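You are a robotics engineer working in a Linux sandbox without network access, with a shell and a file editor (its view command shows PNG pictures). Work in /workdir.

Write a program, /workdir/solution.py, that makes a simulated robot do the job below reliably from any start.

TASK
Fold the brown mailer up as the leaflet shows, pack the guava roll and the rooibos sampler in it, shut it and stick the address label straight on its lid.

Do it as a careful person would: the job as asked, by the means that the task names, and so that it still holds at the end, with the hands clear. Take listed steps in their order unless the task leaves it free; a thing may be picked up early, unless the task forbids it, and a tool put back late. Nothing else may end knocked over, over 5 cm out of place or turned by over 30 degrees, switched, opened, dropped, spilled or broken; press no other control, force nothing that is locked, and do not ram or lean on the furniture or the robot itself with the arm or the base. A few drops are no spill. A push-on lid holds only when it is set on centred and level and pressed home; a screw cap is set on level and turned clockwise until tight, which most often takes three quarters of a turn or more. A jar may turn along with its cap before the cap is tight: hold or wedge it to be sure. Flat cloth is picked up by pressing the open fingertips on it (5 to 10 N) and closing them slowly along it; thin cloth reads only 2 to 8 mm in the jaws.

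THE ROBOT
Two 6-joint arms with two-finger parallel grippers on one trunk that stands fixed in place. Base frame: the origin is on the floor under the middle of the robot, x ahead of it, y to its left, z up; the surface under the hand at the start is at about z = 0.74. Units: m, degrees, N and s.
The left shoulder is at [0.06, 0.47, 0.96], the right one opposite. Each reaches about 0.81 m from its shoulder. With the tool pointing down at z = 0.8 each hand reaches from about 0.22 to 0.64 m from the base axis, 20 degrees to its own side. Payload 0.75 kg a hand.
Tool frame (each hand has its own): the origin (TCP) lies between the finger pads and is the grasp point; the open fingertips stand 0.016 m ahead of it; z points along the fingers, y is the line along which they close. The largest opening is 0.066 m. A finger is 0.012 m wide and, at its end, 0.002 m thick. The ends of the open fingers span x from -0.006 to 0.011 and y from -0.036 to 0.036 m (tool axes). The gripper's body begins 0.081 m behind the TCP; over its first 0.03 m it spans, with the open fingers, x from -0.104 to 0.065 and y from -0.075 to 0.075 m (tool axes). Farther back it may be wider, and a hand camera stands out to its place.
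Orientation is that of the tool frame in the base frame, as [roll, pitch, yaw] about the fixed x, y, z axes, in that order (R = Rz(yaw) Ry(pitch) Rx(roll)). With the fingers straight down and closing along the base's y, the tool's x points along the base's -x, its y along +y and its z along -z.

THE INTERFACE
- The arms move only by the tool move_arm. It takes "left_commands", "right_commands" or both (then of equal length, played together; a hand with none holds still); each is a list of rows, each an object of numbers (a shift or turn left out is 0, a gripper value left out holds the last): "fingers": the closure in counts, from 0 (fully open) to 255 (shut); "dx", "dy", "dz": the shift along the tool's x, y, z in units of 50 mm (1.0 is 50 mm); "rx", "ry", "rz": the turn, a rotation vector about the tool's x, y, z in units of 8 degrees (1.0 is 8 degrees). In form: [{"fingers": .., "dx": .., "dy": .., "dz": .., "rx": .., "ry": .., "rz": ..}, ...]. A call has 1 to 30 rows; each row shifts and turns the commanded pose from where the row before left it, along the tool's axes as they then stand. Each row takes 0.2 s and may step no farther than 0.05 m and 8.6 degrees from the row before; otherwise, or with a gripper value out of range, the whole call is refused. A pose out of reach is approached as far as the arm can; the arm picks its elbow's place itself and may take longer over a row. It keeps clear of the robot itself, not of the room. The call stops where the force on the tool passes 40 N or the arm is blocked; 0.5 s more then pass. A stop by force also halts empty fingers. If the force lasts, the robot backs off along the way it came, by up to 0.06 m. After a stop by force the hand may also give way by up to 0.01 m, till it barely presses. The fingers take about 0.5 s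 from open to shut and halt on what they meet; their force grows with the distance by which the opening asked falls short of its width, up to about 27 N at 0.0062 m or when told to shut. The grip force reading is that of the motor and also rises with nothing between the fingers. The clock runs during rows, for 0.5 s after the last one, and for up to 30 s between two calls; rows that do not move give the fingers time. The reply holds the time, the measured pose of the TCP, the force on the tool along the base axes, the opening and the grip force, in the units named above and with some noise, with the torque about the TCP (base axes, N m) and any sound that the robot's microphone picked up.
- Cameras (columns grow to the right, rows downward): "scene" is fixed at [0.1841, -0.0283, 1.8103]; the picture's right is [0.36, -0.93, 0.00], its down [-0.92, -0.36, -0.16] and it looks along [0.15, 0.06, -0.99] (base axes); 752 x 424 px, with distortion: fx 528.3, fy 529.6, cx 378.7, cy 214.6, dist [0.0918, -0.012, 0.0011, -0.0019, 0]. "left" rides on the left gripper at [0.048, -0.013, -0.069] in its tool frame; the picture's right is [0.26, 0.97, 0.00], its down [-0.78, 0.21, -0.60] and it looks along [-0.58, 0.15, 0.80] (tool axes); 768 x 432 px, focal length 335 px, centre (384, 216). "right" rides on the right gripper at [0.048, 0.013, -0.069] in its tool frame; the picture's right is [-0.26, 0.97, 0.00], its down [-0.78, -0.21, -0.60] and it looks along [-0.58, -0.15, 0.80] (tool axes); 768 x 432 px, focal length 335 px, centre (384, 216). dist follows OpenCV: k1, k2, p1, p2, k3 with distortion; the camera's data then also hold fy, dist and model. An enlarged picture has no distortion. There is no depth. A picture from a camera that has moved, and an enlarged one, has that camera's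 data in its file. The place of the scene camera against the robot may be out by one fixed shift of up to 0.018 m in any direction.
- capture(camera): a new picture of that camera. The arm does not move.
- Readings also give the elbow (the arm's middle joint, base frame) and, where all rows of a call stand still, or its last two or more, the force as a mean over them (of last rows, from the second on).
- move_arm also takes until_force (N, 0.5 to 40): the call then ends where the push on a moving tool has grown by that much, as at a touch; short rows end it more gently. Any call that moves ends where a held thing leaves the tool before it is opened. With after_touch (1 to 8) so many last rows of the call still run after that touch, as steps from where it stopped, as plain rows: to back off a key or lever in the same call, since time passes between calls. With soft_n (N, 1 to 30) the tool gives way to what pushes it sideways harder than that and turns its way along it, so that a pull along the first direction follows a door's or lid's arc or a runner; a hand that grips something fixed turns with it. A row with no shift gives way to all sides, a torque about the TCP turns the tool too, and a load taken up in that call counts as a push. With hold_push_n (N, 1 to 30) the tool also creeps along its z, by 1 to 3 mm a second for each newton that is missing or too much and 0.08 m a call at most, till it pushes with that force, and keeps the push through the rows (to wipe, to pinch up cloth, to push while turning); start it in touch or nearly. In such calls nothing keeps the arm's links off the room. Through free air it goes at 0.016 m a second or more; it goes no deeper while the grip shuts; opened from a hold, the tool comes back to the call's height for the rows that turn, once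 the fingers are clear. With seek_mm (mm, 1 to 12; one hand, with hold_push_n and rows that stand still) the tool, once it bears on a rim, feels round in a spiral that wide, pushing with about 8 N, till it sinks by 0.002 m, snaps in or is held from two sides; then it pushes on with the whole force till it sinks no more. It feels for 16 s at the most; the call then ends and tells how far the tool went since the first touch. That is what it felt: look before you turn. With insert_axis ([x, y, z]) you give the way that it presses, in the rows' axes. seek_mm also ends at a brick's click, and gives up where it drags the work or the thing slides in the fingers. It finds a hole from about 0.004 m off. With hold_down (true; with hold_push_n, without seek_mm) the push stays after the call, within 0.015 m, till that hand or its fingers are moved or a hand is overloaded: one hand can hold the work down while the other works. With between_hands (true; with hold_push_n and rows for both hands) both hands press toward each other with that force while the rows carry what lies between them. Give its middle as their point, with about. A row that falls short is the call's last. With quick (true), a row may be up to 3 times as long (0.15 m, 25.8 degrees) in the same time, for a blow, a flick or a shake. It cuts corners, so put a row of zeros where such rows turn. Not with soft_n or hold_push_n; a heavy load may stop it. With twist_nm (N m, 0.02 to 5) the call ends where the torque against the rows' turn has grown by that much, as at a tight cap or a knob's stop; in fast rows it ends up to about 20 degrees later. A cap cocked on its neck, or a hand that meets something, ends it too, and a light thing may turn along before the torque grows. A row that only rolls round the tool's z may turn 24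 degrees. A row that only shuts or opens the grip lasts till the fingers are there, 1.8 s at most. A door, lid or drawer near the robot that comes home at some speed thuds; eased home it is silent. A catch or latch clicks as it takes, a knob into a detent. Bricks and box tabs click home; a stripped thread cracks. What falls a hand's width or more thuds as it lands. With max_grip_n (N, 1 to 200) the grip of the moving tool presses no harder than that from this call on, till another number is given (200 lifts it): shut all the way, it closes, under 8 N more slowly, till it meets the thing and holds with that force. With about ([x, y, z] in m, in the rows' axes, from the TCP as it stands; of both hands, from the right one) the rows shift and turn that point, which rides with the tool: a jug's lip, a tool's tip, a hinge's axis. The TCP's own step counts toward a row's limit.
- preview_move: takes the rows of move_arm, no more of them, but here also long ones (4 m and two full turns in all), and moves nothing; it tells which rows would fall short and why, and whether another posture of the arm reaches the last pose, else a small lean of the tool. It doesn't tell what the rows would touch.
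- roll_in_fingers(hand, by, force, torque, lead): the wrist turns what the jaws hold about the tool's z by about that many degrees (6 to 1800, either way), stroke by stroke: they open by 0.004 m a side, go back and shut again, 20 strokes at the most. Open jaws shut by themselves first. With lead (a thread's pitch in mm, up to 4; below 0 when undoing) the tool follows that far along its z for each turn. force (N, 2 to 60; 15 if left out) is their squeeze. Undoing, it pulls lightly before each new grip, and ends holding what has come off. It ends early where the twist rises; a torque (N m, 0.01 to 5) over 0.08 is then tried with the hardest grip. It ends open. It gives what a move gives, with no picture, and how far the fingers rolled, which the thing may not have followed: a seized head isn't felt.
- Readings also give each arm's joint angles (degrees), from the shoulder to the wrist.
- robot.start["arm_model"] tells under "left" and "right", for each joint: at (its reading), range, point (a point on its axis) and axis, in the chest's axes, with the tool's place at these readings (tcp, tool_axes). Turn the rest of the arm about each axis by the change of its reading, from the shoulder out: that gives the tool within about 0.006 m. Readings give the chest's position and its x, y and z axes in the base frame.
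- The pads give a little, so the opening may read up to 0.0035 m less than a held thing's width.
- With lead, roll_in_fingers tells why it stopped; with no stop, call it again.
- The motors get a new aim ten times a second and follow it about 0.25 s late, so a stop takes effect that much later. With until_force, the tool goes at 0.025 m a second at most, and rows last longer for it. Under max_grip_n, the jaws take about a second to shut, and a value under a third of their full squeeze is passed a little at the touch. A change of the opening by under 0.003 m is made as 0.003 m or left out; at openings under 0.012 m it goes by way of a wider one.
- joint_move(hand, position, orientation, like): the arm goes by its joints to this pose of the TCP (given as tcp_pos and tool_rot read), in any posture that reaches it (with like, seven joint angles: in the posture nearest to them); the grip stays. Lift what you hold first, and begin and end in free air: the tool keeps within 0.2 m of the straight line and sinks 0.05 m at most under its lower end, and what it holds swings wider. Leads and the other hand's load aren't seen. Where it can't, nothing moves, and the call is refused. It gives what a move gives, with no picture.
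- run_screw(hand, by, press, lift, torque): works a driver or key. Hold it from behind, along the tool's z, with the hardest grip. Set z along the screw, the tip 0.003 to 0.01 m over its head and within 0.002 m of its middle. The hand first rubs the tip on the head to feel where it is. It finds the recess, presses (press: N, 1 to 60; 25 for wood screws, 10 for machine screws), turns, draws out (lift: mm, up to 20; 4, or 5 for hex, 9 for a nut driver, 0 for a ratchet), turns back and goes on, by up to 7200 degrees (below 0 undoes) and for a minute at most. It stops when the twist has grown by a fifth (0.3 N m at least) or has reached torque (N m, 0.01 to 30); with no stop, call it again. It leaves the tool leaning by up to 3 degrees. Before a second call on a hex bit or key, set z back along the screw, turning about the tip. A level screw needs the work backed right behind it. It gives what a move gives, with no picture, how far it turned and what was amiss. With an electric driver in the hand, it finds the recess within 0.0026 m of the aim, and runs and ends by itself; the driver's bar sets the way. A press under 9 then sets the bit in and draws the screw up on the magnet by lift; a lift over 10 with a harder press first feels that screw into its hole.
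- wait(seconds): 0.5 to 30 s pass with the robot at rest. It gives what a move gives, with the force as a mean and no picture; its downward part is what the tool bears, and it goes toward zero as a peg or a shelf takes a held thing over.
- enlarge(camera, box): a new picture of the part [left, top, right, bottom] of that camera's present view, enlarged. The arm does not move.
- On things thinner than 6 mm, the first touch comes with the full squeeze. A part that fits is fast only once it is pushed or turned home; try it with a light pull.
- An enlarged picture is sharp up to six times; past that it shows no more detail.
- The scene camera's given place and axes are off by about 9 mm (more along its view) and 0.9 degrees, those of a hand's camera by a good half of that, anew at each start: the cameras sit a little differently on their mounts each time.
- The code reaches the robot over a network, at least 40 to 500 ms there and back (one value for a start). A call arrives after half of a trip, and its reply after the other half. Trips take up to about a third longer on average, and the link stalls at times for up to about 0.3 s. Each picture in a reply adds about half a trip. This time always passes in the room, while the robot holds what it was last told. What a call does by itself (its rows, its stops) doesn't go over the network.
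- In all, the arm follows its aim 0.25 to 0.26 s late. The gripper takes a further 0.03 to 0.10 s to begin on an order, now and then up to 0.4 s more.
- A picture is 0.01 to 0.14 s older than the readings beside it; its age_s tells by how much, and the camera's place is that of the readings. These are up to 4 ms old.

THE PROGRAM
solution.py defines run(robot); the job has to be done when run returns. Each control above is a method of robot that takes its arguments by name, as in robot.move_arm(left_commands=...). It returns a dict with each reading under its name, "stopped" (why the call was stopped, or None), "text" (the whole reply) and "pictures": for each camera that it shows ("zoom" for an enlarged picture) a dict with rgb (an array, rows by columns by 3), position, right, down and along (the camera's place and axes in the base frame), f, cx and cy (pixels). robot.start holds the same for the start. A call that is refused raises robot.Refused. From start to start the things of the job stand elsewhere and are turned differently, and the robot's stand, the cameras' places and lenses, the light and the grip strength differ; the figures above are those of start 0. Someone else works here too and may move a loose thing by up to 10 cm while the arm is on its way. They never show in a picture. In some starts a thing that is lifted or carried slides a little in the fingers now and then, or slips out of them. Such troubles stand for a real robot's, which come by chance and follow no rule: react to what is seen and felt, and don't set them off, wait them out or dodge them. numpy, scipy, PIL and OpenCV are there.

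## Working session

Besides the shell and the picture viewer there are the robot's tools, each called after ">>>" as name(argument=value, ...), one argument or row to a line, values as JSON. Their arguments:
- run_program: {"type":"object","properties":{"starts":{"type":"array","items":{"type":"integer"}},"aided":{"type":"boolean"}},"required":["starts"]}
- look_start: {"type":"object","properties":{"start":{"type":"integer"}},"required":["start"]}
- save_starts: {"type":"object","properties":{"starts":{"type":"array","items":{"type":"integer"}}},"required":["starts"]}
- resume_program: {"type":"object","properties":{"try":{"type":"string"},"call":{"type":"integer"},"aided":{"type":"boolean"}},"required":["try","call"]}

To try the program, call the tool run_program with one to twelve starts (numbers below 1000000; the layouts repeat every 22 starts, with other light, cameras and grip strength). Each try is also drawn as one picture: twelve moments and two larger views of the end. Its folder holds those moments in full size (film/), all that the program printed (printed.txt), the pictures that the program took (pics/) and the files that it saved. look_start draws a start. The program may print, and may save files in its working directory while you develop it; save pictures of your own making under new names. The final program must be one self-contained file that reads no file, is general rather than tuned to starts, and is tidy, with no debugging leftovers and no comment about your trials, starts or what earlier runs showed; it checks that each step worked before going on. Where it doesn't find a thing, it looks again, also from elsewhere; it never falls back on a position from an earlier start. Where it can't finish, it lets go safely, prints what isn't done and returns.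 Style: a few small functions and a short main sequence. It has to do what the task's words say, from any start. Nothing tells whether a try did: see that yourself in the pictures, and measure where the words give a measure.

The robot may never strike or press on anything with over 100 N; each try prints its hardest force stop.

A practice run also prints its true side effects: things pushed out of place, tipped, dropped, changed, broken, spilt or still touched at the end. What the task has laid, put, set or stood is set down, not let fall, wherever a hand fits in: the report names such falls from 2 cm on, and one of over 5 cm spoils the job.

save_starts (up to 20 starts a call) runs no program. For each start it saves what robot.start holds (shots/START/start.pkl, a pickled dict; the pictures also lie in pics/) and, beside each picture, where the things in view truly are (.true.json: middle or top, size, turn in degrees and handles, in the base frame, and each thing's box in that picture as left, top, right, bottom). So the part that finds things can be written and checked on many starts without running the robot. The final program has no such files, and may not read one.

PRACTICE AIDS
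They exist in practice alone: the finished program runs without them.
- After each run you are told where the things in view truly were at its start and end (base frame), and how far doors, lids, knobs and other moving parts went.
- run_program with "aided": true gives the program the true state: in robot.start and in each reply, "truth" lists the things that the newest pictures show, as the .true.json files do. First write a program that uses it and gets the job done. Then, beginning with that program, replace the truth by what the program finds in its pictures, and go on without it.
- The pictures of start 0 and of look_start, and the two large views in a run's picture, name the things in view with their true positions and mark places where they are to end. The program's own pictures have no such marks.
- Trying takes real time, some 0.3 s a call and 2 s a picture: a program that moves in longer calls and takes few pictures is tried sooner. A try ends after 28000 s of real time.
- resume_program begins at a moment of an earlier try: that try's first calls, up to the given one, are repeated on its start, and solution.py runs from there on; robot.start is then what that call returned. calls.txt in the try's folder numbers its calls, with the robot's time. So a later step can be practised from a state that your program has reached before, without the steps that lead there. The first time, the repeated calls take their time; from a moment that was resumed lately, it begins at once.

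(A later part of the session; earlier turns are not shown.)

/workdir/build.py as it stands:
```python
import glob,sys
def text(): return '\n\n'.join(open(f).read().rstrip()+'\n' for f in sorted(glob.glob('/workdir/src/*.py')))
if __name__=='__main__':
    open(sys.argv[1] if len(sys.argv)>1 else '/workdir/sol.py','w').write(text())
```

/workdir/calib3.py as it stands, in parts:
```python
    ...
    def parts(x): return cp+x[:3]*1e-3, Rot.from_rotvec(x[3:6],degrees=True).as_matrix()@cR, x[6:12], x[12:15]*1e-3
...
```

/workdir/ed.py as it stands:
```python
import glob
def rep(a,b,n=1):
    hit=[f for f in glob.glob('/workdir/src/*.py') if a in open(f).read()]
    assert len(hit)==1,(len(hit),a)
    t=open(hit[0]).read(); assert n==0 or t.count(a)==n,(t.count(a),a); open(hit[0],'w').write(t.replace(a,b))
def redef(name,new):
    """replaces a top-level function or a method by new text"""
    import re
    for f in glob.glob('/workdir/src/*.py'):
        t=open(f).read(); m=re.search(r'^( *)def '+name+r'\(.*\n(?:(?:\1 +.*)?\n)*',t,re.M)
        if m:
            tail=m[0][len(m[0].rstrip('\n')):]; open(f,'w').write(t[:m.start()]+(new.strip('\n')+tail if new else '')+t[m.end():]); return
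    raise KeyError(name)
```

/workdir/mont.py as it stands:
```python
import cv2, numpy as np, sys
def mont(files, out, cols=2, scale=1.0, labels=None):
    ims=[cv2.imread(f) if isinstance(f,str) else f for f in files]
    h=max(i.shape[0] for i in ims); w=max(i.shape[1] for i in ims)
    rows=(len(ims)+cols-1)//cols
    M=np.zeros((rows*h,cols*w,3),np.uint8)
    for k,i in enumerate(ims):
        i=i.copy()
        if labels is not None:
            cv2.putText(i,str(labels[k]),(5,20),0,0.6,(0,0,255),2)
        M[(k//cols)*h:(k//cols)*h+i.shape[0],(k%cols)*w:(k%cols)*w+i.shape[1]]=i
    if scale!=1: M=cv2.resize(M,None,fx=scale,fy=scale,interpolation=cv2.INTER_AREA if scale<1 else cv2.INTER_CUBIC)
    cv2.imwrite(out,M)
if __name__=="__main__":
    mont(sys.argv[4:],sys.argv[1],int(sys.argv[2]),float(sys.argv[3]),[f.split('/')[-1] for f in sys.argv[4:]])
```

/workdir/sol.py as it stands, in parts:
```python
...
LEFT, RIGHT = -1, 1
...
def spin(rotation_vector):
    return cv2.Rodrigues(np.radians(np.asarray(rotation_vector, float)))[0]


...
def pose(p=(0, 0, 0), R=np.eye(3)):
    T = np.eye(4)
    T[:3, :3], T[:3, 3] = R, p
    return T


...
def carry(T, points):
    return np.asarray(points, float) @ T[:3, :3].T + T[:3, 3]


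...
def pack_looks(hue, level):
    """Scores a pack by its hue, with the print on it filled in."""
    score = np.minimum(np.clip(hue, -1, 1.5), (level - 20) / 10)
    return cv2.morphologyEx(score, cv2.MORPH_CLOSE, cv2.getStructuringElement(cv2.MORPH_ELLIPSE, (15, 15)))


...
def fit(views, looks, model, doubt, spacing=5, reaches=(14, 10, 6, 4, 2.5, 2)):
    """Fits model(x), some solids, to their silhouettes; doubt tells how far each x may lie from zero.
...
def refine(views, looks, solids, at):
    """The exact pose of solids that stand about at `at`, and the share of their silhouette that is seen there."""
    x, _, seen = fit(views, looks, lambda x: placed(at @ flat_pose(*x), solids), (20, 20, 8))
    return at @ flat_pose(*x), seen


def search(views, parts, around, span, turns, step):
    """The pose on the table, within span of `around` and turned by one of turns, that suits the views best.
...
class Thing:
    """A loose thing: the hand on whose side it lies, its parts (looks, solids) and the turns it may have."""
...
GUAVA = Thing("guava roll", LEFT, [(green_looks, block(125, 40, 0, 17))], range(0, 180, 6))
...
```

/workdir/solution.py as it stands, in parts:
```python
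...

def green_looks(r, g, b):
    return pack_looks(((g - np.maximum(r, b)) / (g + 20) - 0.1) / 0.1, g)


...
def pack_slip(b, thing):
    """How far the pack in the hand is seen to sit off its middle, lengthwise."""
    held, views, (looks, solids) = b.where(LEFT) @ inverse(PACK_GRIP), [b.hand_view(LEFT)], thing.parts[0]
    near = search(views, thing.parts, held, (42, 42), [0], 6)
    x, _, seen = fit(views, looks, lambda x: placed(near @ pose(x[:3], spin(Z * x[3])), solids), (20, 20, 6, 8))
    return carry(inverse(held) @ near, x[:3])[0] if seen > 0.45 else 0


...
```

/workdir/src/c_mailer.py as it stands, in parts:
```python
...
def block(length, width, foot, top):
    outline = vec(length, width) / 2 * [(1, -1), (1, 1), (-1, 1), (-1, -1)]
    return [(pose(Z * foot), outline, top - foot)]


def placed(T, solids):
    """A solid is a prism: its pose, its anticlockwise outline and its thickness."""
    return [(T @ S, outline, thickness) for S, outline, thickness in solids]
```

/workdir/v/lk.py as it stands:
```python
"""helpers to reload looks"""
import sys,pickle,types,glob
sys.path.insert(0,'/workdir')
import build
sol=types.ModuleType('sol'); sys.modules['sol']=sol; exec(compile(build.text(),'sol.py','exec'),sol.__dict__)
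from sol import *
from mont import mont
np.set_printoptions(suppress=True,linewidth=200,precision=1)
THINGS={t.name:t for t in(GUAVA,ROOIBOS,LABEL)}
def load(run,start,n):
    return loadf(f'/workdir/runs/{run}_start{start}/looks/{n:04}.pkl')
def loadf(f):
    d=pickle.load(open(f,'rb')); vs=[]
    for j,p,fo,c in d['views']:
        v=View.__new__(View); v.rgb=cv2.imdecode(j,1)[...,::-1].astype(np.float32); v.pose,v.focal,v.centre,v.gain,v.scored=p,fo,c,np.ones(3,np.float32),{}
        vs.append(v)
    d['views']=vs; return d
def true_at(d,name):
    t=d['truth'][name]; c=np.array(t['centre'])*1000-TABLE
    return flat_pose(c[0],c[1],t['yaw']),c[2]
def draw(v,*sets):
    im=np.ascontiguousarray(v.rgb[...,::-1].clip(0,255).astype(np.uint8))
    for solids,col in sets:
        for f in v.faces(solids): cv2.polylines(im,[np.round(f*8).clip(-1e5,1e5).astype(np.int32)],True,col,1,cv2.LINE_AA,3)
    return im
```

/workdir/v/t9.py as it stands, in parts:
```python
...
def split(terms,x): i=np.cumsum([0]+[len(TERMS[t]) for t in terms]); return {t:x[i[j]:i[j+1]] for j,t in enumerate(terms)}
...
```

```bash
cd /workdir/v; cat > t_green.py <<'E'
from lk import *
import re
def g2(r,g,b):
    return pack_looks((np.minimum(g-(r+b)/2,2*(g-np.maximum(r,b)))/(g+20)-0.11)/0.1,g)
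A=GUAVA; B=Thing("guava roll", LEFT, [(g2, block(125, 40, 0, 17))], range(0, 180, 6))
for d in sorted(sum([glob.glob(f'/workdir/runs/{r}_*') for r in sys.argv[1:]],[])):
    o=[]
    for l in open(d+'/trace.txt'):
        if not re.search('(SPOT|HELD) guava',l): continue
        n=int(l.split()[0]); L=loadf(f'{d}/looks/{n:04}.pkl'); v=L['views']; R=[]
        for th in (A,B):
            if 'HELD' in l:
                held=L['held']; near=search(v,th.parts,held,(42,42),[0],6)
                x,C,seen=fit(v,th.parts[0][0],lambda x:placed(near@pose(x[:3],spin(Z*x[3])),th.parts[0][1]),(20,20,6,8))
                R.append((carry(near,x[:3]),seen))
            else:
                at,seen=refine(v,*th.parts[0],search(v,th.parts,L['around'],L['span'],th.turns,6)); R.append((at[:3,3],seen))
        o.append(f"{'H' if 'HELD' in l else l.split()[1][0]}{np.linalg.norm(R[0][0]-R[1][0]):.1f}:{R[0][1]*100:.0f}/{R[1][1]*100:.0f}")
    print(d[-12:],*o,flush=True)
E
export OMP_NUM_THREADS=1; (timeout 560 python t_green.py 098 096 > /tmp/g1.txt & timeout 560 python t_green.py 095 094 > /tmp/g2.txt; wait); cat /tmp/g1.txt /tmp/g2.txt
```

```text
096_start272 f0.4:100/100 f1.0:92/100 e0.0:100/100 e0.2:100/100 H0.2:79/81 H0.4:100/100 s0.3:51/52
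096_start276 f0.1:100/100 f0.2:100/100 e0.1:100/100 e0.1:100/100 H0.0:91/100 f1.4:88/100 f0.8:100/100 e0.3:100/100 e0.0:100/100 H0.3:100/100 H0.4:100/100 s0.3:54/50
096_start281 f1.7:89/100 f1.7:89/100 e0.4:98/92 e0.1:98/100 H0.1:94/100 f0.4:100/100 f0.6:100/100 e0.1:100/100 e0.1:100/100 H0.7:94/96 H0.4:100/100 s0.3:53/52
096_start282 f0.1:94/100 f0.1:98/100 e0.2:100/100 e0.0:56/56 f0.2:94/95 f0.2:100/100 e0.2:100/100 e0.1:100/100 H0.5:100/100 f0.3:83/94 f0.1:92/97 e0.1:100/100 e0.1:100/100 H0.4:100/100 s18.0:0/0 f0.2:97/100 e0.2:100/100 e0.1:100/100 H0.6:100/100 H0.8:100/100 s2.9:39/54
096_start307 f0.5:100/100 f0.8:100/100 e0.2:100/100 e0.2:88/100 H0.2:90/95 H0.5:100/100 s0.4:51/52
096_start308 f0.1:100/100 f0.2:100/98 e0.4:100/100 e0.0:100/100 H0.1:100/98 H0.6:100/100 s0.4:55/50
096_start309 f0.3:100/100 f0.5:100/100 e0.1:98/100 e0.1:100/100 H0.3:94/100 f0.2:100/100 f0.3:100/100 e0.1:100/100 e0.0:98/98 H0.3:96/98 s12.0:0/0 f0.3:100/100 e0.1:100/100 e7.5:6/19 f0.2:100/100 e0.1:100/100 e0.0:100/100 H0.4:94/100 H0.7:100/98 s0.3:50/50
096_start313 f0.2:100/100 f0.3:98/100 e0.1:100/100 e0.1:100/100 H0.3:98/100 f0.5:100/100 f0.4:100/100 e0.5:100/100 e0.1:100/100 H0.7:100/96 H0.3:100/98 s0.3:50/50
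096_start319 f0.2:84/92 f0.3:89/92 e0.0:100/100 e0.1:100/100 H0.7:82/80 f1.1:100/100 f1.2:100/100 e0.1:100/100 e0.2:100/100 H0.7:100/100 H0.8:100/100 s0.4:50/51
096_start321 f0.1:100/100 f0.3:100/100 e0.5:100/100 e0.1:100/100 H0.5:100/100 f0.4:98/100 f0.9:98/100 e0.2:100/100 e0.1:100/98 H0.5:100/98 H0.6:100/100 s0.4:50/54
096_start322 f0.2:100/100 f0.2:100/100 e0.2:100/100 e0.1:98/100 H0.3:100/100 f0.2:98/100 f0.4:100/100 e0.2:100/100 e0.0:98/100 H0.2:91/100 H0.5:100/96 s0.4:52/52
096_start327 f0.1:100/100 f0.2:98/100 e0.2:100/100 e0.0:100/100 H0.0:96/98 H0.4:100/100 s0.3:50/51
098_start332 f0.3:100/100 f0.5:100/100 e0.1:100/100 e0.2:100/100 H13.8:63/98 f0.4:100/100 e0.1:100/100 e0.2:100/100 H0.3:94/100 H0.5:100/100 s0.3:50/50
094_start278
095_start288 f0.4:100/100 f0.3:100/100 p0.1:100/100 p0.1:100/100 s0.5:52/51
095_start289 f0.1:100/100 f0.3:100/100 p0.1:100/100 p0.0:100/100 s0.4:50/50
095_start290 f0.2:100/100 f0.2:100/100 f0.3:100/100 p0.1:100/100 p0.1:100/100 s0.4:51/53
095_start292 f0.2:97/100 f0.6:86/88 p0.0:100/100 p0.1:100/100 s0.4:52/52
095_start293 f0.6:100/100 f0.7:98/100 p0.2:100/100 p0.1:100/100 s0.4:54/50
095_start295 f1.2:100/100 f2.4:91/100 p0.3:98/100 p0.1:98/100 s0.4:50/51
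095_start296 f0.4:100/100 f0.7:100/100 p0.2:100/100 p0.2:100/100 s0.4:50/51
095_start298 f0.1:98/100 f0.1:100/100 p0.1:100/100 p0.0:100/100 f7.0:100/70 f4.1:100/76 p0.1:100/100 p0.1:100/100 s0.3:53/50
095_start301 f0.2:100/100 f0.1:100/100 p0.2:100/100 p0.0:100/100 s3.3:39/50
095_start302 f0.5:100/100 f0.5:100/100 p0.1:92/100 p0.1:96/100 s0.3:50/50
095_start306 f0.8:95/100 f1.0:91/95 p0.1:100/100 p0.2:100/100 s0.3:50/50
095_start307 f0.6:100/100 f0.9:97/100 p0.3:100/100 p0.1:100/100 s0.3:54/50
```

```bash
cd /workdir; python - <<'E'
from ed import *
redef('green_looks','''def green_looks(r, g, b):
    lead = np.minimum(g - (r + b) / 2, 2 * (g - np.maximum(r, b)))
    return pack_looks((lead / (g + 20) - 0.11) / 0.1, g)''')
rep('x[:3])[0] if seen > 0.45 else 0','x[:3])[0] if seen > 0.75 else 0')
E
python build.py solution.py; cp solution.py old/solution_built_099.py; cat src/i_label.py
```

```text
# ---------------------------------------------------------------- the label

LABEL = Thing("address label", RIGHT, [(white_looks, block(60, 82, 75, 75.2)),
                                       (dark_looks, placed(pose(42 * Y), block(120, 118, 0, 75)))], range(-48, 49, 6))
DABBING = inward(LEFT, -10, 35)
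LAID_LABEL = Thing("address label", LEFT, [(pale_looks, block(60, 82, 60.5, 60.7))], range(-32, 33, 4))


def label_plane(v, height, pitch=26):
    return pose((0, v, height), spin(-X * pitch))


def label_grip(v, height, gap, pitch=72, off=(0, 0, 0)):
    """Fingers pitched down toward the label's front end, the nearer one's tip at v; off is the label's slip in them."""
    fingers = tip_at((0, 0, 0), tool_axes(Y, X), gap, -Z)
    return label_plane(v, height, pitch) @ inverse(flat_pose(*off)) @ fingers, gap


def hanging_label(at, droop):
    """A label that is held by its front end, as strips each of which droops a little more."""
    strips = []
    for _ in range(4):
        strips += placed(at @ pose(-10.25 * Y), block(60, 20.5, 0, 0.2))
        at = at @ pose(R=spin(-X * droop)) @ pose(20.5 * Y)
    return strips


def push_feeder_back(b):
    """Pushes the label's feeder a little farther off where the arm has no room between it and the robot."""
    at = b.places[LABEL]
    from_shoulder = np.linalg.norm((carry(at, -110 * Y) - b.arms[RIGHT].shoulder)[:2])
    by = min(max(BODY_FRONT + 50 - carry(at, -41 * Y)[0], 133 - from_shoulder), b.feeder_leeway)
    if by > 13:
        beside = at @ pose(-46 * X)
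        b.fly({RIGHT: moved(pose(40 * X), label_grip(-25, 135, OPEN))}, beside)
        b.go({RIGHT: [label_grip(-25, height, OPEN, 75) for height in (95, 75)]}, beside, stride=10, rest=1)
        b.settle(RIGHT)
        b.feeder_leeway -= by
        push = [(-25, 62), (-17, 62), (-12, 65), (-7, 66), (by - 10, 66)]
        b.go({RIGHT: [label_grip(v, height, OPEN, 75) for v, height in push]}, beside, stride=2)
        b.go({RIGHT: [label_grip(by - 25, height, OPEN, 75) for height in (66, 135)]}, beside, stride=10)
        b.find(LABEL)


def peel_label(b):
    """Turns up the end of the label that overhangs its feeder, pinches it and peels the label off."""
    push_feeder_back(b)
    b.fly({RIGHT: moved(pose(40 * X), label_grip(-45, 135, OPEN))}, b.places[LABEL])
    b.expect_unmoved(LABEL)
    at = b.places[LABEL]
    b.go({RIGHT: [label_grip(-48, 95, OPEN), label_grip(-48, 75, OPEN)]}, at, stride=10, rest=1)
    b.settle(RIGHT)
    turn_up = [(-48, 60, OPEN), (-40, 60, OPEN), (-33, 75, OPEN), (-29, 80, OPEN), (-27, 78, 13)]
    b.guide({RIGHT: [label_grip(*numbers) for numbers in turn_up]}, at, Stop, stride=1.8)
    b.jaws(RIGHT, 0)
    b.guide({RIGHT: [label_grip(-18, 112, 0), label_grip(5, 160, 0)]}, at, Stop, stride=5)


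def take_label(b):
    """Peels the label off; where it has already left its feeder, it clings to a finger and is pinched again."""
    try:
        b.find(LABEL)
    except Trouble:
        b.jaws(RIGHT, 0)
        b.fly({RIGHT: label_grip(5, 160, 0)}, b.places[LABEL])
    else:
        peel_label(b)


def label_slip(b):
    """Holds the label over the lid and sees how it sits in the fingers: its shift and its turn."""
    b.go({RIGHT: label_grip(-20, 135, 0, 26)}, stride=15, rest=1)
    b.settle(RIGHT)
    for place in ((110, 25, 190), (135, 60, 170), (140, -20, 200)):
        b.fly({LEFT: stance(LEFT, *place, 0, 0, 0)})
        b.go({RIGHT: label_grip(-20, 125, 0, 26)}, stride=5, rest=2)
        held = b.where(RIGHT) @ inverse(label_grip(0, 0, 0, 0)[0])
        x, _, seen = fit([b.hand_view(LEFT), b.scene_view(b.box, 260, 200)], pale_looks,
                         lambda x: hanging_label(held @ flat_pose(*x[:3]), 5 + x[3]), (8, 8, 8, 4), 3)
        if seen > 0.5:
            return x[:3]
    raise Trouble("the fingers do not have the label")


def dab(b, places):
    """Presses the label onto the lid at these places along it, and stays on the last."""
    for v in places:
        b.go({LEFT: [pose(10 * Z) @ inverse(b.box) @ b.arms[LEFT].goal, (tip_at((0, v, 70), DABBING), 0)]}, stride=15)
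        b.go({LEFT: tip_at((0, v, 60), DABBING)}, stride=3, push=-5 * Z)


def lay_label(b):
    """Lays the label's far end on the lid and dabs it down before the fingers let go of the near end."""
    take_label(b)
    off = label_slip(b)
    b.go({RIGHT: [label_grip(v, height, 0, 26, off) for v, height in ((-16, 92), (-19, 78), (-21, 66))]}, stride=3)
    b.places[LAID_LABEL] = b.box
    b.fly({LEFT: (tip_at((-40, 30, 110), DABBING), 0)})
    dab(b, (34, 23, 12))
    b.go({RIGHT: label_grip(-21, 66, 16, 26, off)}, rest=1)
    b.guide({RIGHT: [label_grip(-45, 70, 16, 26, off), label_grip(-62, 85, 16, 26, off)]}, stride=3)
    b.lift(RIGHT, 70)
    b.stand_by(RIGHT)
    b.look()


def stick_label(b):
    """Lays the label on the lid and dabs it down while the other hand keeps the lid shut."""
    b.look()
    if apart(b.box, square_place(b)) > 28:
        drag(b, square_place(b), {s: vec(s * 70, 0, 61) for s in SIDES}, 40)
        b.look()
    if LAID_LABEL not in b.places:
        lay_label(b)
    press_lid(b)
    dab(b, (2, -8, -18, -27, -36))
    b.let_go(LEFT)
    leave_lid(b)
    seat_lid(b)
    del b.places[LAID_LABEL]
    if not b.spot(LAID_LABEL, b.box, (42, 30), b.scene_view(b.box, 260, 200), least=0.35):
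        raise Trouble("the label is not on the lid")
    if abs(yaw_of(inverse(b.box) @ b.places[LAID_LABEL])) > 6:
        raise Trouble("the label is askew")
```

>>> run_program(
  starts=[342,343,344,345,346,347,348,349,350,351,353,354],
  aided=false,
)

```text
start 342: the program ran to its end; ended at 1327 s after 737 calls; force stops 28, the hardest at 55 N; side effects: none; picture: runs/099_start342/film.png
truly, at the start (base frame, m): brown mailer middle [0.319, -0.14, 0.741], turned -121.0 degrees; guava roll middle [0.534, 0.146, 0.748], turned -96.0 degrees; brown mailer inside top [0.323, -0.142, 0.743], turned -121.0 degrees; rooibos sampler middle [0.353, 0.22, 0.749], turned -41.0 degrees; address label middle [0.295, -0.448, 0.815], turned -99.0 degrees; label feeder middle [0.336, -0.454, 0.777], turned -99.0 degrees; brown mailer right lid wing middle [0.414, -0.317, 0.741], turned to 0.0 degrees (shut 90.0, open 0.0); mailer leaflet middle [0.678, -0.385, 0.873], turned -103.0 degrees; brown mailer left front ear middle [0.305, 0.001, 0.741], turned to -0.0 degrees (shut 90.0, open 0.0); brown mailer tuck flap middle [0.535, -0.268, 0.741], turned to -0.0 degrees (shut 90.0, open 0.0); brown mailer lid middle [0.466, -0.227, 0.741], turned to -0.0 degrees (shut 90.0, open 0.0); brown mailer right back ear middle [0.334, -0.282, 0.741], turned to 0.0 degrees (shut 90.0, open 0.0); brown mailer left outer wall middle [0.382, -0.035, 0.741], turned to -0.0 degrees (shut 90.0, open 0.0); brown mailer left wall top middle [0.398, -0.006, 0.741], turned to 0.0 degrees (shut 90.0, open 0.0); brown mailer left inner wall middle [0.415, 0.022, 0.741], turned to 0.0 degrees (shut 90.0, open 0.0); brown mailer front wall middle [0.245, -0.097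, 0.741], turned to 0.0 degrees (shut 90.0, open 0.0)
truly, at the end (base frame, m): brown mailer middle [0.422, 0.018, 0.741], turned -91.0 degrees; address label middle [0.333, -0.454, 0.815], turned -105.0 degrees; brown mailer left wall top middle [0.424, 0.108, 0.801], turned to 86.4 degrees (shut 90.0, open 0.0); brown mailer right wall top middle [0.421, -0.072, 0.8], turned to 93.6 degrees (shut 90.0, open 0.0); brown mailer left outer wall middle [0.424, 0.112, 0.771], turned to 89.5 degrees (shut 90.0, open 0.0); brown mailer right outer wall middle [0.421, -0.075, 0.771], turned to 89.6 degrees (shut 90.0, open 0.0); brown mailer left front ear middle [0.392, 0.109, 0.77], turned to 89.5 degrees (shut 90.0, open 0.0); brown mailer left inner wall middle [0.424, 0.105, 0.772], turned to 92.9 degrees (shut 90.0, open 0.0); brown mailer right inner wall middle [0.421, -0.068, 0.771], turned to 85.7 degrees (shut 90.0, open 0.0); brown mailer left lid wing middle [0.424, 0.095, 0.777], turned to 103.2 degrees (shut 90.0, open 0.0); brown mailer right lid wing middle [0.421, -0.059, 0.777], turned to 103.2 degrees (shut 90.0, open 0.0); white plug middle [0.383, 0.426, 0.746], turned 169.0 degrees; label feeder middle [0.336, -0.455, 0.777], turned -99.0 degrees; blue plug middle [0.32, 0.467, 0.746], turned 169.0 degrees; brown mailer lid middle [0.423, 0.018, 0.798], turned to 91.1 degrees (shut 90.0, open 0.0); brown mailer front wall middle [0.365, 0.019, 0.771], turned to 89.1 degrees (shut 90.0, open 0.0)
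truly, parts that move: brown mailer right lid wing turns from 90 (shut) to 0 (open) degrees: 0 at the start, -2.1 to 172 on the way, 103.2 at the end; brown mailer left front ear turns from 90 (shut) to 0 (open) degrees: -0 at the start, -17.3 to 151.7 on the way, 89.5 at the end; brown mailer tuck flap turns from 90 (shut) to 0 (open) degrees: -0 at the start, -0 to 141.9 on the way, 88.5 at the end; brown mailer lid turns from 90 (shut) to 0 (open) degrees: -0 at the start, -1.6 to 91.1 on the way, 91.1 at the end; brown mailer right back ear turns from 90 (shut) to 0 (open) degrees: 0 at the start, -7.6 to 156.5 on the way, 89.5 at the end; brown mailer left outer wall turns from 90 (shut) to 0 (open) degrees: -0 at the start, -0 to 90.4 on the way, 89.5 at the end; brown mailer left wall top turns from 90 (shut) to 0 (open) degrees: 0 at the start, 0 to 89.5 on the way, 86.4 at the end; brown mailer left inner wall turns from 90 (shut) to 0 (open) degrees: 0 at the start, 0 to 110.5 on the way, 92.9 at the end
Trying to stick the label on: the fingers do not have the label
Trying to stick the label on: the fingers do not have the label
Trying to stick the label on: the fingers do not have the label
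Trying to stick the label on: the fingers do not have the label
Trying to stick the label on: the fingers do not have the label
Not done: stick the label on

start 343: the program ran to its end; ended at 1128 s after 604 calls; force stops 1, the hardest at 40 N; side effects: none; picture: runs/099_start343/film.png
truly, at the start (base frame, m): brown mailer middle [0.292, 0.007, 0.741], turned -102.0 degrees; guava roll middle [0.456, 0.234, 0.748], turned -87.0 degrees; brown mailer inside top [0.295, 0.006, 0.743], turned -102.0 degrees; rooibos sampler middle [0.33, 0.359, 0.749], turned -82.0 degrees; brown mailer left inner wall middle [0.33, 0.191, 0.741], turned to 0.0 degrees (shut 90.0, open 0.0); brown mailer left wall top middle [0.323, 0.159, 0.741], turned to 0.0 degrees (shut 90.0, open 0.0); brown mailer left outer wall middle [0.316, 0.127, 0.741], turned to -0.0 degrees (shut 90.0, open 0.0); brown mailer left back ear middle [0.398, 0.102, 0.741], turned to 0.0 degrees (shut 90.0, open 0.0); brown mailer right back ear middle [0.351, -0.123, 0.741], turned to 0.0 degrees (shut 90.0, open 0.0); brown mailer back wall middle [0.376, -0.011, 0.741], turned to -0.0 degrees (shut 90.0, open 0.0); brown mailer right outer wall middle [0.267, -0.114, 0.741], turned to -0.0 degrees (shut 90.0, open 0.0); brown mailer left front ear middle [0.232, 0.136, 0.741], turned to -0.0 degrees (shut 90.0, open 0.0); brown mailer right lid wing middle [0.438, -0.13, 0.741], turned to 0.0 degrees (shut 90.0, open 0.0); brown mailer right wall top middle [0.26, -0.146, 0.741], turned to 0.0 degrees (shut 90.0, open 0.0); brown mailer lid middle [0.458, -0.028, 0.741], turned to -0.0 degrees (shut 90.0, open 0.0); brown mailer left lid wing middle [0.48, 0.073, 0.741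], turned to 0.0 degrees (shut 90.0, open 0.0)
truly, at the end (base frame, m): brown mailer middle [0.411, 0.013, 0.741], turned -94.0 degrees; address label middle [0.412, 0.013, 0.801], turned -95.0 degrees; brown mailer left wall top middle [0.417, 0.103, 0.801], turned to 90.4 degrees (shut 90.0, open 0.0); brown mailer right wall top middle [0.405, -0.077, 0.801], turned to 89.2 degrees (shut 90.0, open 0.0); brown mailer left outer wall middle [0.417, 0.106, 0.771], turned to 89.5 degrees (shut 90.0, open 0.0); brown mailer right outer wall middle [0.404, -0.08, 0.771], turned to 89.5 degrees (shut 90.0, open 0.0); brown mailer left inner wall middle [0.417, 0.099, 0.771], turned to 88.9 degrees (shut 90.0, open 0.0); brown mailer left lid wing middle [0.417, 0.09, 0.778], turned to 103.2 degrees (shut 90.0, open 0.0); brown mailer right front ear middle [0.373, -0.075, 0.77], turned to 89.5 degrees (shut 90.0, open 0.0); brown mailer right inner wall middle [0.405, -0.073, 0.772], turned to 90.1 degrees (shut 90.0, open 0.0); brown mailer right lid wing middle [0.406, -0.064, 0.778], turned to 103.2 degrees (shut 90.0, open 0.0); label feeder middle [0.313, -0.414, 0.777], turned -110.0 degrees; white plug middle [0.342, 0.452, 0.746], turned 175.0 degrees; brown mailer lid middle [0.412, 0.013, 0.799], turned to 90.9 degrees (shut 90.0, open 0.0); brown mailer tuck flap middle [0.357, 0.017, 0.771], turned to 88.7 degrees (shut 90.0, open 0.0); brown mailer front wall middle [0.354, 0.017, 0.771], turned to 89.4 degrees (shut 90.0, open 0.0)
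truly, parts that move: brown mailer left inner wall turns from 90 (shut) to 0 (open) degrees: 0 at the start, 0 to 105.8 on the way, 88.9 at the end; brown mailer left wall top turns from 90 (shut) to 0 (open) degrees: 0 at the start, 0 to 93.7 on the way, 90.4 at the end; brown mailer left outer wall turns from 90 (shut) to 0 (open) degrees: -0 at the start, -0.5 to 90.8 on the way, 89.5 at the end; brown mailer left back ear turns from 90 (shut) to 0 (open) degrees: 0 at the start, -7.2 to 154.3 on the way, 89.5 at the end; brown mailer right back ear turns from 90 (shut) to 0 (open) degrees: 0 at the start, -7.2 to 156 on the way, 89.5 at the end; brown mailer back wall turns from 90 (shut) to 0 (open) degrees: -0 at the start, -0 to 91.8 on the way, 91 at the end; brown mailer right outer wall turns from 90 (shut) to 0 (open) degrees: -0 at the start, -0 to 90.5 on the way, 89.5 at the end; brown mailer left front ear turns from 90 (shut) to 0 (open) degrees: -0 at the start, -9 to 152.8 on the way, 89.5 at the end
Trying to fold the left side: stopped in row 4 (left hand): the force on the tool passed its limit at 40 N (the readings are from after the stop); the commanded pose is now the measured one
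The mailer is folded, packed, shut and labelled.

start 344: the program ran to its end; ended at 1083 s after 616 calls; force stops 0; side effects: none; picture: runs/099_start344/film.png
truly, at the start (base frame, m): brown mailer middle [0.355, -0.089, 0.741], turned -128.0 degrees; guava roll middle [0.528, 0.188, 0.748], turned 79.0 degrees; brown mailer inside top [0.358, -0.092, 0.743], turned -128.0 degrees; rooibos sampler middle [0.403, 0.193, 0.749], turned -127.0 degrees; address label middle [0.418, -0.438, 0.815], turned -86.0 degrees; brown mailer right back ear middle [0.351, -0.232, 0.741], turned to 0.0 degrees (shut 90.0, open 0.0); brown mailer right lid wing middle [0.426, -0.276, 0.741], turned to 0.0 degrees (shut 90.0, open 0.0); brown mailer back wall middle [0.423, -0.142, 0.741], turned to -0.0 degrees (shut 90.0, open 0.0); brown mailer right outer wall middle [0.279, -0.186, 0.741], turned to -0.0 degrees (shut 90.0, open 0.0); brown mailer lid middle [0.489, -0.194, 0.741], turned to -0.0 degrees (shut 90.0, open 0.0); brown mailer right wall top middle [0.259, -0.212, 0.741], turned to 0.0 degrees (shut 90.0, open 0.0); brown mailer right inner wall middle [0.239, -0.237, 0.741], turned to 0.0 degrees (shut 90.0, open 0.0); brown mailer left front ear middle [0.359, 0.054, 0.741], turned to -0.0 degrees (shut 90.0, open 0.0); label feeder middle [0.46, -0.435, 0.777], turned -86.0 degrees; brown mailer tuck flap middle [0.553, -0.244, 0.741], turned to -0.0 degrees (shut 90.0, open 0.0); brown mailer left outer wall middle [0.431, 0.008, 0.741], turned to -0.0 degrees (shut 90.0, open 0.0)
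truly, at the end (base frame, m): brown mailer middle [0.415, 0.013, 0.741], turned -93.0 degrees; address label middle [0.415, 0.012, 0.801], turned -92.0 degrees; brown mailer left wall top middle [0.419, 0.103, 0.801], turned to 82.3 degrees (shut 90.0, open 0.0); brown mailer right wall top middle [0.411, -0.077, 0.801], turned to 90.4 degrees (shut 90.0, open 0.0); brown mailer left outer wall middle [0.419, 0.106, 0.771], turned to 89.6 degrees (shut 90.0, open 0.0); brown mailer left front ear middle [0.387, 0.104, 0.77], turned to 89.5 degrees (shut 90.0, open 0.0); brown mailer left inner wall middle [0.418, 0.099, 0.772], turned to 96.9 degrees (shut 90.0, open 0.0); brown mailer right outer wall middle [0.41, -0.08, 0.771], turned to 89.5 degrees (shut 90.0, open 0.0); brown mailer left lid wing middle [0.418, 0.09, 0.778], turned to 103.2 degrees (shut 90.0, open 0.0); brown mailer right front ear middle [0.379, -0.076, 0.77], turned to 89.5 degrees (shut 90.0, open 0.0); brown mailer right inner wall middle [0.411, -0.073, 0.771], turned to 88.9 degrees (shut 90.0, open 0.0); brown mailer right lid wing middle [0.412, -0.064, 0.778], turned to 103.2 degrees (shut 90.0, open 0.0); white plug middle [0.355, 0.423, 0.746], turned 174.0 degrees; label feeder middle [0.459, -0.435, 0.777], turned -86.0 degrees; brown mailer lid middle [0.415, 0.013, 0.799], turned to 90.7 degrees (shut 90.0, open 0.0); blue plug middle [0.288, 0.459, 0.746], turned 174.0 degrees
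truly, parts that move: brown mailer right back ear turns from 90 (shut) to 0 (open) degrees: 0 at the start, -9.5 to 156.7 on the way, 89.5 at the end; brown mailer right lid wing turns from 90 (shut) to 0 (open) degrees: 0 at the start, -3.7 to 172 on the way, 103.2 at the end; brown mailer back wall turns from 90 (shut) to 0 (open) degrees: -0 at the start, -0 to 92.2 on the way, 91 at the end; brown mailer right outer wall turns from 90 (shut) to 0 (open) degrees: -0 at the start, -0 to 90.5 on the way, 89.5 at the end; brown mailer lid turns from 90 (shut) to 0 (open) degrees: -0 at the start, -1.1 to 91.5 on the way, 90.7 at the end; brown mailer right wall top turns from 90 (shut) to 0 (open) degrees: 0 at the start, -0.2 to 99.1 on the way, 90.4 at the end; brown mailer right inner wall turns from 90 (shut) to 0 (open) degrees: 0 at the start, 0 to 99.5 on the way, 88.9 at the end; brown mailer left front ear turns from 90 (shut) to 0 (open) degrees: -0 at the start, -13.1 to 153.2 on the way, 89.5 at the end
Trying to pack the rooibos sampler: the rooibos sampler has been moved
The mailer is folded, packed, shut and labelled.

start 345: the program ran to its end; ended at 996 s after 556 calls; force stops 0; side effects: none; picture: runs/099_start345/film.png
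truly, at the start (base frame, m): brown mailer middle [0.358, -0.125, 0.741], turned -126.0 degrees; guava roll middle [0.376, 0.262, 0.748], turned -46.0 degrees; brown mailer inside top [0.362, -0.127, 0.743], turned -126.0 degrees; rooibos sampler middle [0.533, 0.281, 0.749], turned -148.0 degrees; address label middle [0.334, -0.467, 0.815], turned -70.0 degrees; brown mailer left front ear middle [0.358, 0.018, 0.741], turned to -0.0 degrees (shut 90.0, open 0.0); brown mailer left wall top middle [0.451, 0.001, 0.741], turned to 0.0 degrees (shut 90.0, open 0.0); brown mailer left outer wall middle [0.431, -0.026, 0.741], turned to -0.0 degrees (shut 90.0, open 0.0); brown mailer left inner wall middle [0.47, 0.027, 0.741], turned to 0.0 degrees (shut 90.0, open 0.0); brown mailer right lid wing middle [0.435, -0.31, 0.741], turned to 0.0 degrees (shut 90.0, open 0.0); label feeder middle [0.374, -0.452, 0.777], turned -70.0 degrees; brown mailer right back ear middle [0.359, -0.267, 0.741], turned to 0.0 degrees (shut 90.0, open 0.0); brown mailer front wall middle [0.289, -0.074, 0.741], turned to 0.0 degrees (shut 90.0, open 0.0); brown mailer lid middle [0.496, -0.226, 0.741], turned to -0.0 degrees (shut 90.0, open 0.0); brown mailer back wall middle [0.428, -0.176, 0.741], turned to -0.0 degrees (shut 90.0, open 0.0); brown mailer tuck flap middle [0.561, -0.273, 0.741], turned to -0.0 degrees (shut 90.0, open 0.0)
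truly, at the end (base frame, m): brown mailer middle [0.41, 0.001, 0.741], turned -90.0 degrees; address label middle [0.41, -0.002, 0.8], turned -91.0 degrees; brown mailer left wall top middle [0.411, 0.091, 0.801], turned to 87.6 degrees (shut 90.0, open 0.0); brown mailer right wall top middle [0.41, -0.09, 0.8], turned to 91.4 degrees (shut 90.0, open 0.0); brown mailer left outer wall middle [0.411, 0.094, 0.771], turned to 89.5 degrees (shut 90.0, open 0.0); brown mailer left front ear middle [0.379, 0.091, 0.77], turned to 89.5 degrees (shut 90.0, open 0.0); brown mailer left inner wall middle [0.411, 0.087, 0.772], turned to 91.6 degrees (shut 90.0, open 0.0); brown mailer right outer wall middle [0.409, -0.093, 0.771], turned to 89.5 degrees (shut 90.0, open 0.0); brown mailer left lid wing middle [0.411, 0.078, 0.777], turned to 103.2 degrees (shut 90.0, open 0.0); brown mailer right front ear middle [0.378, -0.089, 0.77], turned to 89.5 degrees (shut 90.0, open 0.0); brown mailer right inner wall middle [0.41, -0.086, 0.771], turned to 87.9 degrees (shut 90.0, open 0.0); white plug middle [0.4, 0.403, 0.746], turned 169.0 degrees; brown mailer right lid wing middle [0.41, -0.077, 0.777], turned to 103.2 degrees (shut 90.0, open 0.0); label feeder middle [0.374, -0.452, 0.777], turned -70.0 degrees; blue plug middle [0.336, 0.444, 0.746], turned 169.0 degrees; brown mailer lid middle [0.411, 0.001, 0.798], turned to 91.5 degrees (shut 90.0, open 0.0)
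truly, parts that move: brown mailer left front ear turns from 90 (shut) to 0 (open) degrees: -0 at the start, -12.3 to 151.1 on the way, 89.5 at the end; brown mailer left wall top turns from 90 (shut) to 0 (open) degrees: 0 at the start, 0 to 91.2 on the way, 87.6 at the end; brown mailer left outer wall turns from 90 (shut) to 0 (open) degrees: -0 at the start, -0 to 90.5 on the way, 89.5 at the end; brown mailer left inner wall turns from 90 (shut) to 0 (open) degrees: 0 at the start, 0 to 110.2 on the way, 91.6 at the end; brown mailer right lid wing turns from 90 (shut) to 0 (open) degrees: 0 at the start, -1.9 to 172 on the way, 103.2 at the end; brown mailer right back ear turns from 90 (shut) to 0 (open) degrees: 0 at the start, -8 to 155.7 on the way, 89.5 at the end; brown mailer front wall turns from 90 (shut) to 0 (open) degrees: 0 at the start, 0 to 142.3 on the way, 89.5 at the end; brown mailer lid turns from 90 (shut) to 0 (open) degrees: -0 at the start, -1.2 to 91.5 on the way, 91.5 at the end
The mailer is folded, packed, shut and labelled.

start 346: the program ran to its end; ended at 1062 s after 537 calls; force stops 0; side effects: none; picture: runs/099_start346/film.png
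truly, at the start (base frame, m): brown mailer middle [0.317, -0.005, 0.741], turned -89.0 degrees; guava roll middle [0.37, 0.349, 0.748], turned 83.0 degrees; brown mailer inside top [0.321, -0.005, 0.743], turned -89.0 degrees; rooibos sampler middle [0.518, 0.34, 0.749], turned 93.0 degrees; address label middle [0.507, -0.332, 0.815], turned -92.0 degrees; brown mailer right outer wall middle [0.32, -0.128, 0.741], turned to -0.0 degrees (shut 90.0, open 0.0); brown mailer right wall top middle [0.321, -0.161, 0.741], turned to 0.0 degrees (shut 90.0, open 0.0); brown mailer right inner wall middle [0.322, -0.193, 0.741], turned to 0.0 degrees (shut 90.0, open 0.0); brown mailer right back ear middle [0.405, -0.118, 0.741], turned to 0.0 degrees (shut 90.0, open 0.0); brown mailer right front ear middle [0.236, -0.122, 0.741], turned to -0.0 degrees (shut 90.0, open 0.0); brown mailer back wall middle [0.404, -0.003, 0.741], turned to -0.0 degrees (shut 90.0, open 0.0); brown mailer front wall middle [0.232, -0.007, 0.741], turned to 0.0 degrees (shut 90.0, open 0.0); brown mailer right lid wing middle [0.491, -0.104, 0.741], turned to 0.0 degrees (shut 90.0, open 0.0); brown mailer left inner wall middle [0.313, 0.183, 0.741], turned to 0.0 degrees (shut 90.0, open 0.0); brown mailer left wall top middle [0.313, 0.151, 0.741], turned to 0.0 degrees (shut 90.0, open 0.0); brown mailer left back ear middle [0.399, 0.112, 0.741], turned to 0.0 degrees (shut 90.0, open 0.0)
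truly, at the end (base frame, m): brown mailer middle [0.41, 0.017, 0.741], turned -92.0 degrees; address label middle [0.408, 0.016, 0.801], turned -92.0 degrees; brown mailer right wall top middle [0.406, -0.073, 0.801], turned to 89.0 degrees (shut 90.0, open 0.0); brown mailer left wall top middle [0.413, 0.107, 0.801], turned to 87.4 degrees (shut 90.0, open 0.0); brown mailer right outer wall middle [0.406, -0.077, 0.771], turned to 89.5 degrees (shut 90.0, open 0.0); brown mailer left outer wall middle [0.413, 0.11, 0.771], turned to 89.5 degrees (shut 90.0, open 0.0); brown mailer right front ear middle [0.374, -0.072, 0.77], turned to 89.5 degrees (shut 90.0, open 0.0); brown mailer left front ear middle [0.381, 0.108, 0.77], turned to 89.5 degrees (shut 90.0, open 0.0); brown mailer right inner wall middle [0.406, -0.069, 0.772], turned to 90.3 degrees (shut 90.0, open 0.0); brown mailer left inner wall middle [0.413, 0.103, 0.772], turned to 91.9 degrees (shut 90.0, open 0.0); brown mailer right lid wing middle [0.407, -0.06, 0.778], turned to 103.2 degrees (shut 90.0, open 0.0); brown mailer left lid wing middle [0.413, 0.094, 0.778], turned to 103.2 degrees (shut 90.0, open 0.0); label feeder middle [0.549, -0.334, 0.777], turned -92.0 degrees; brown mailer lid middle [0.41, 0.017, 0.799], turned to 90.4 degrees (shut 90.0, open 0.0); brown mailer tuck flap middle [0.356, 0.019, 0.772], turned to 89.2 degrees (shut 90.0, open 0.0); brown mailer front wall middle [0.353, 0.019, 0.771], turned to 89.4 degrees (shut 90.0, open 0.0)
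truly, parts that move: brown mailer right outer wall turns from 90 (shut) to 0 (open) degrees: -0 at the start, -0 to 90.5 on the way, 89.5 at the end; brown mailer right wall top turns from 90 (shut) to 0 (open) degrees: 0 at the start, -0.2 to 99.2 on the way, 89 at the end; brown mailer right inner wall turns from 90 (shut) to 0 (open) degrees: 0 at the start, 0 to 108.3 on the way, 90.3 at the end; brown mailer right back ear turns from 90 (shut) to 0 (open) degrees: 0 at the start, -9.1 to 155.1 on the way, 89.5 at the end; brown mailer right front ear turns from 90 (shut) to 0 (open) degrees: -0 at the start, -9.8 to 158.6 on the way, 89.5 at the end; brown mailer back wall turns from 90 (shut) to 0 (open) degrees: -0 at the start, -0 to 92.4 on the way, 91 at the end; brown mailer front wall turns from 90 (shut) to 0 (open) degrees: 0 at the start, 0 to 141.1 on the way, 89.4 at the end; brown mailer right lid wing turns from 90 (shut) to 0 (open) degrees: 0 at the start, -1.5 to 172 on the way, 103.2 at the end
The mailer is folded, packed, shut and labelled.

start 347: the program ran to its end; ended at 716 s after 270 calls; force stops 0; side effects: none; picture: runs/099_start347/film.png
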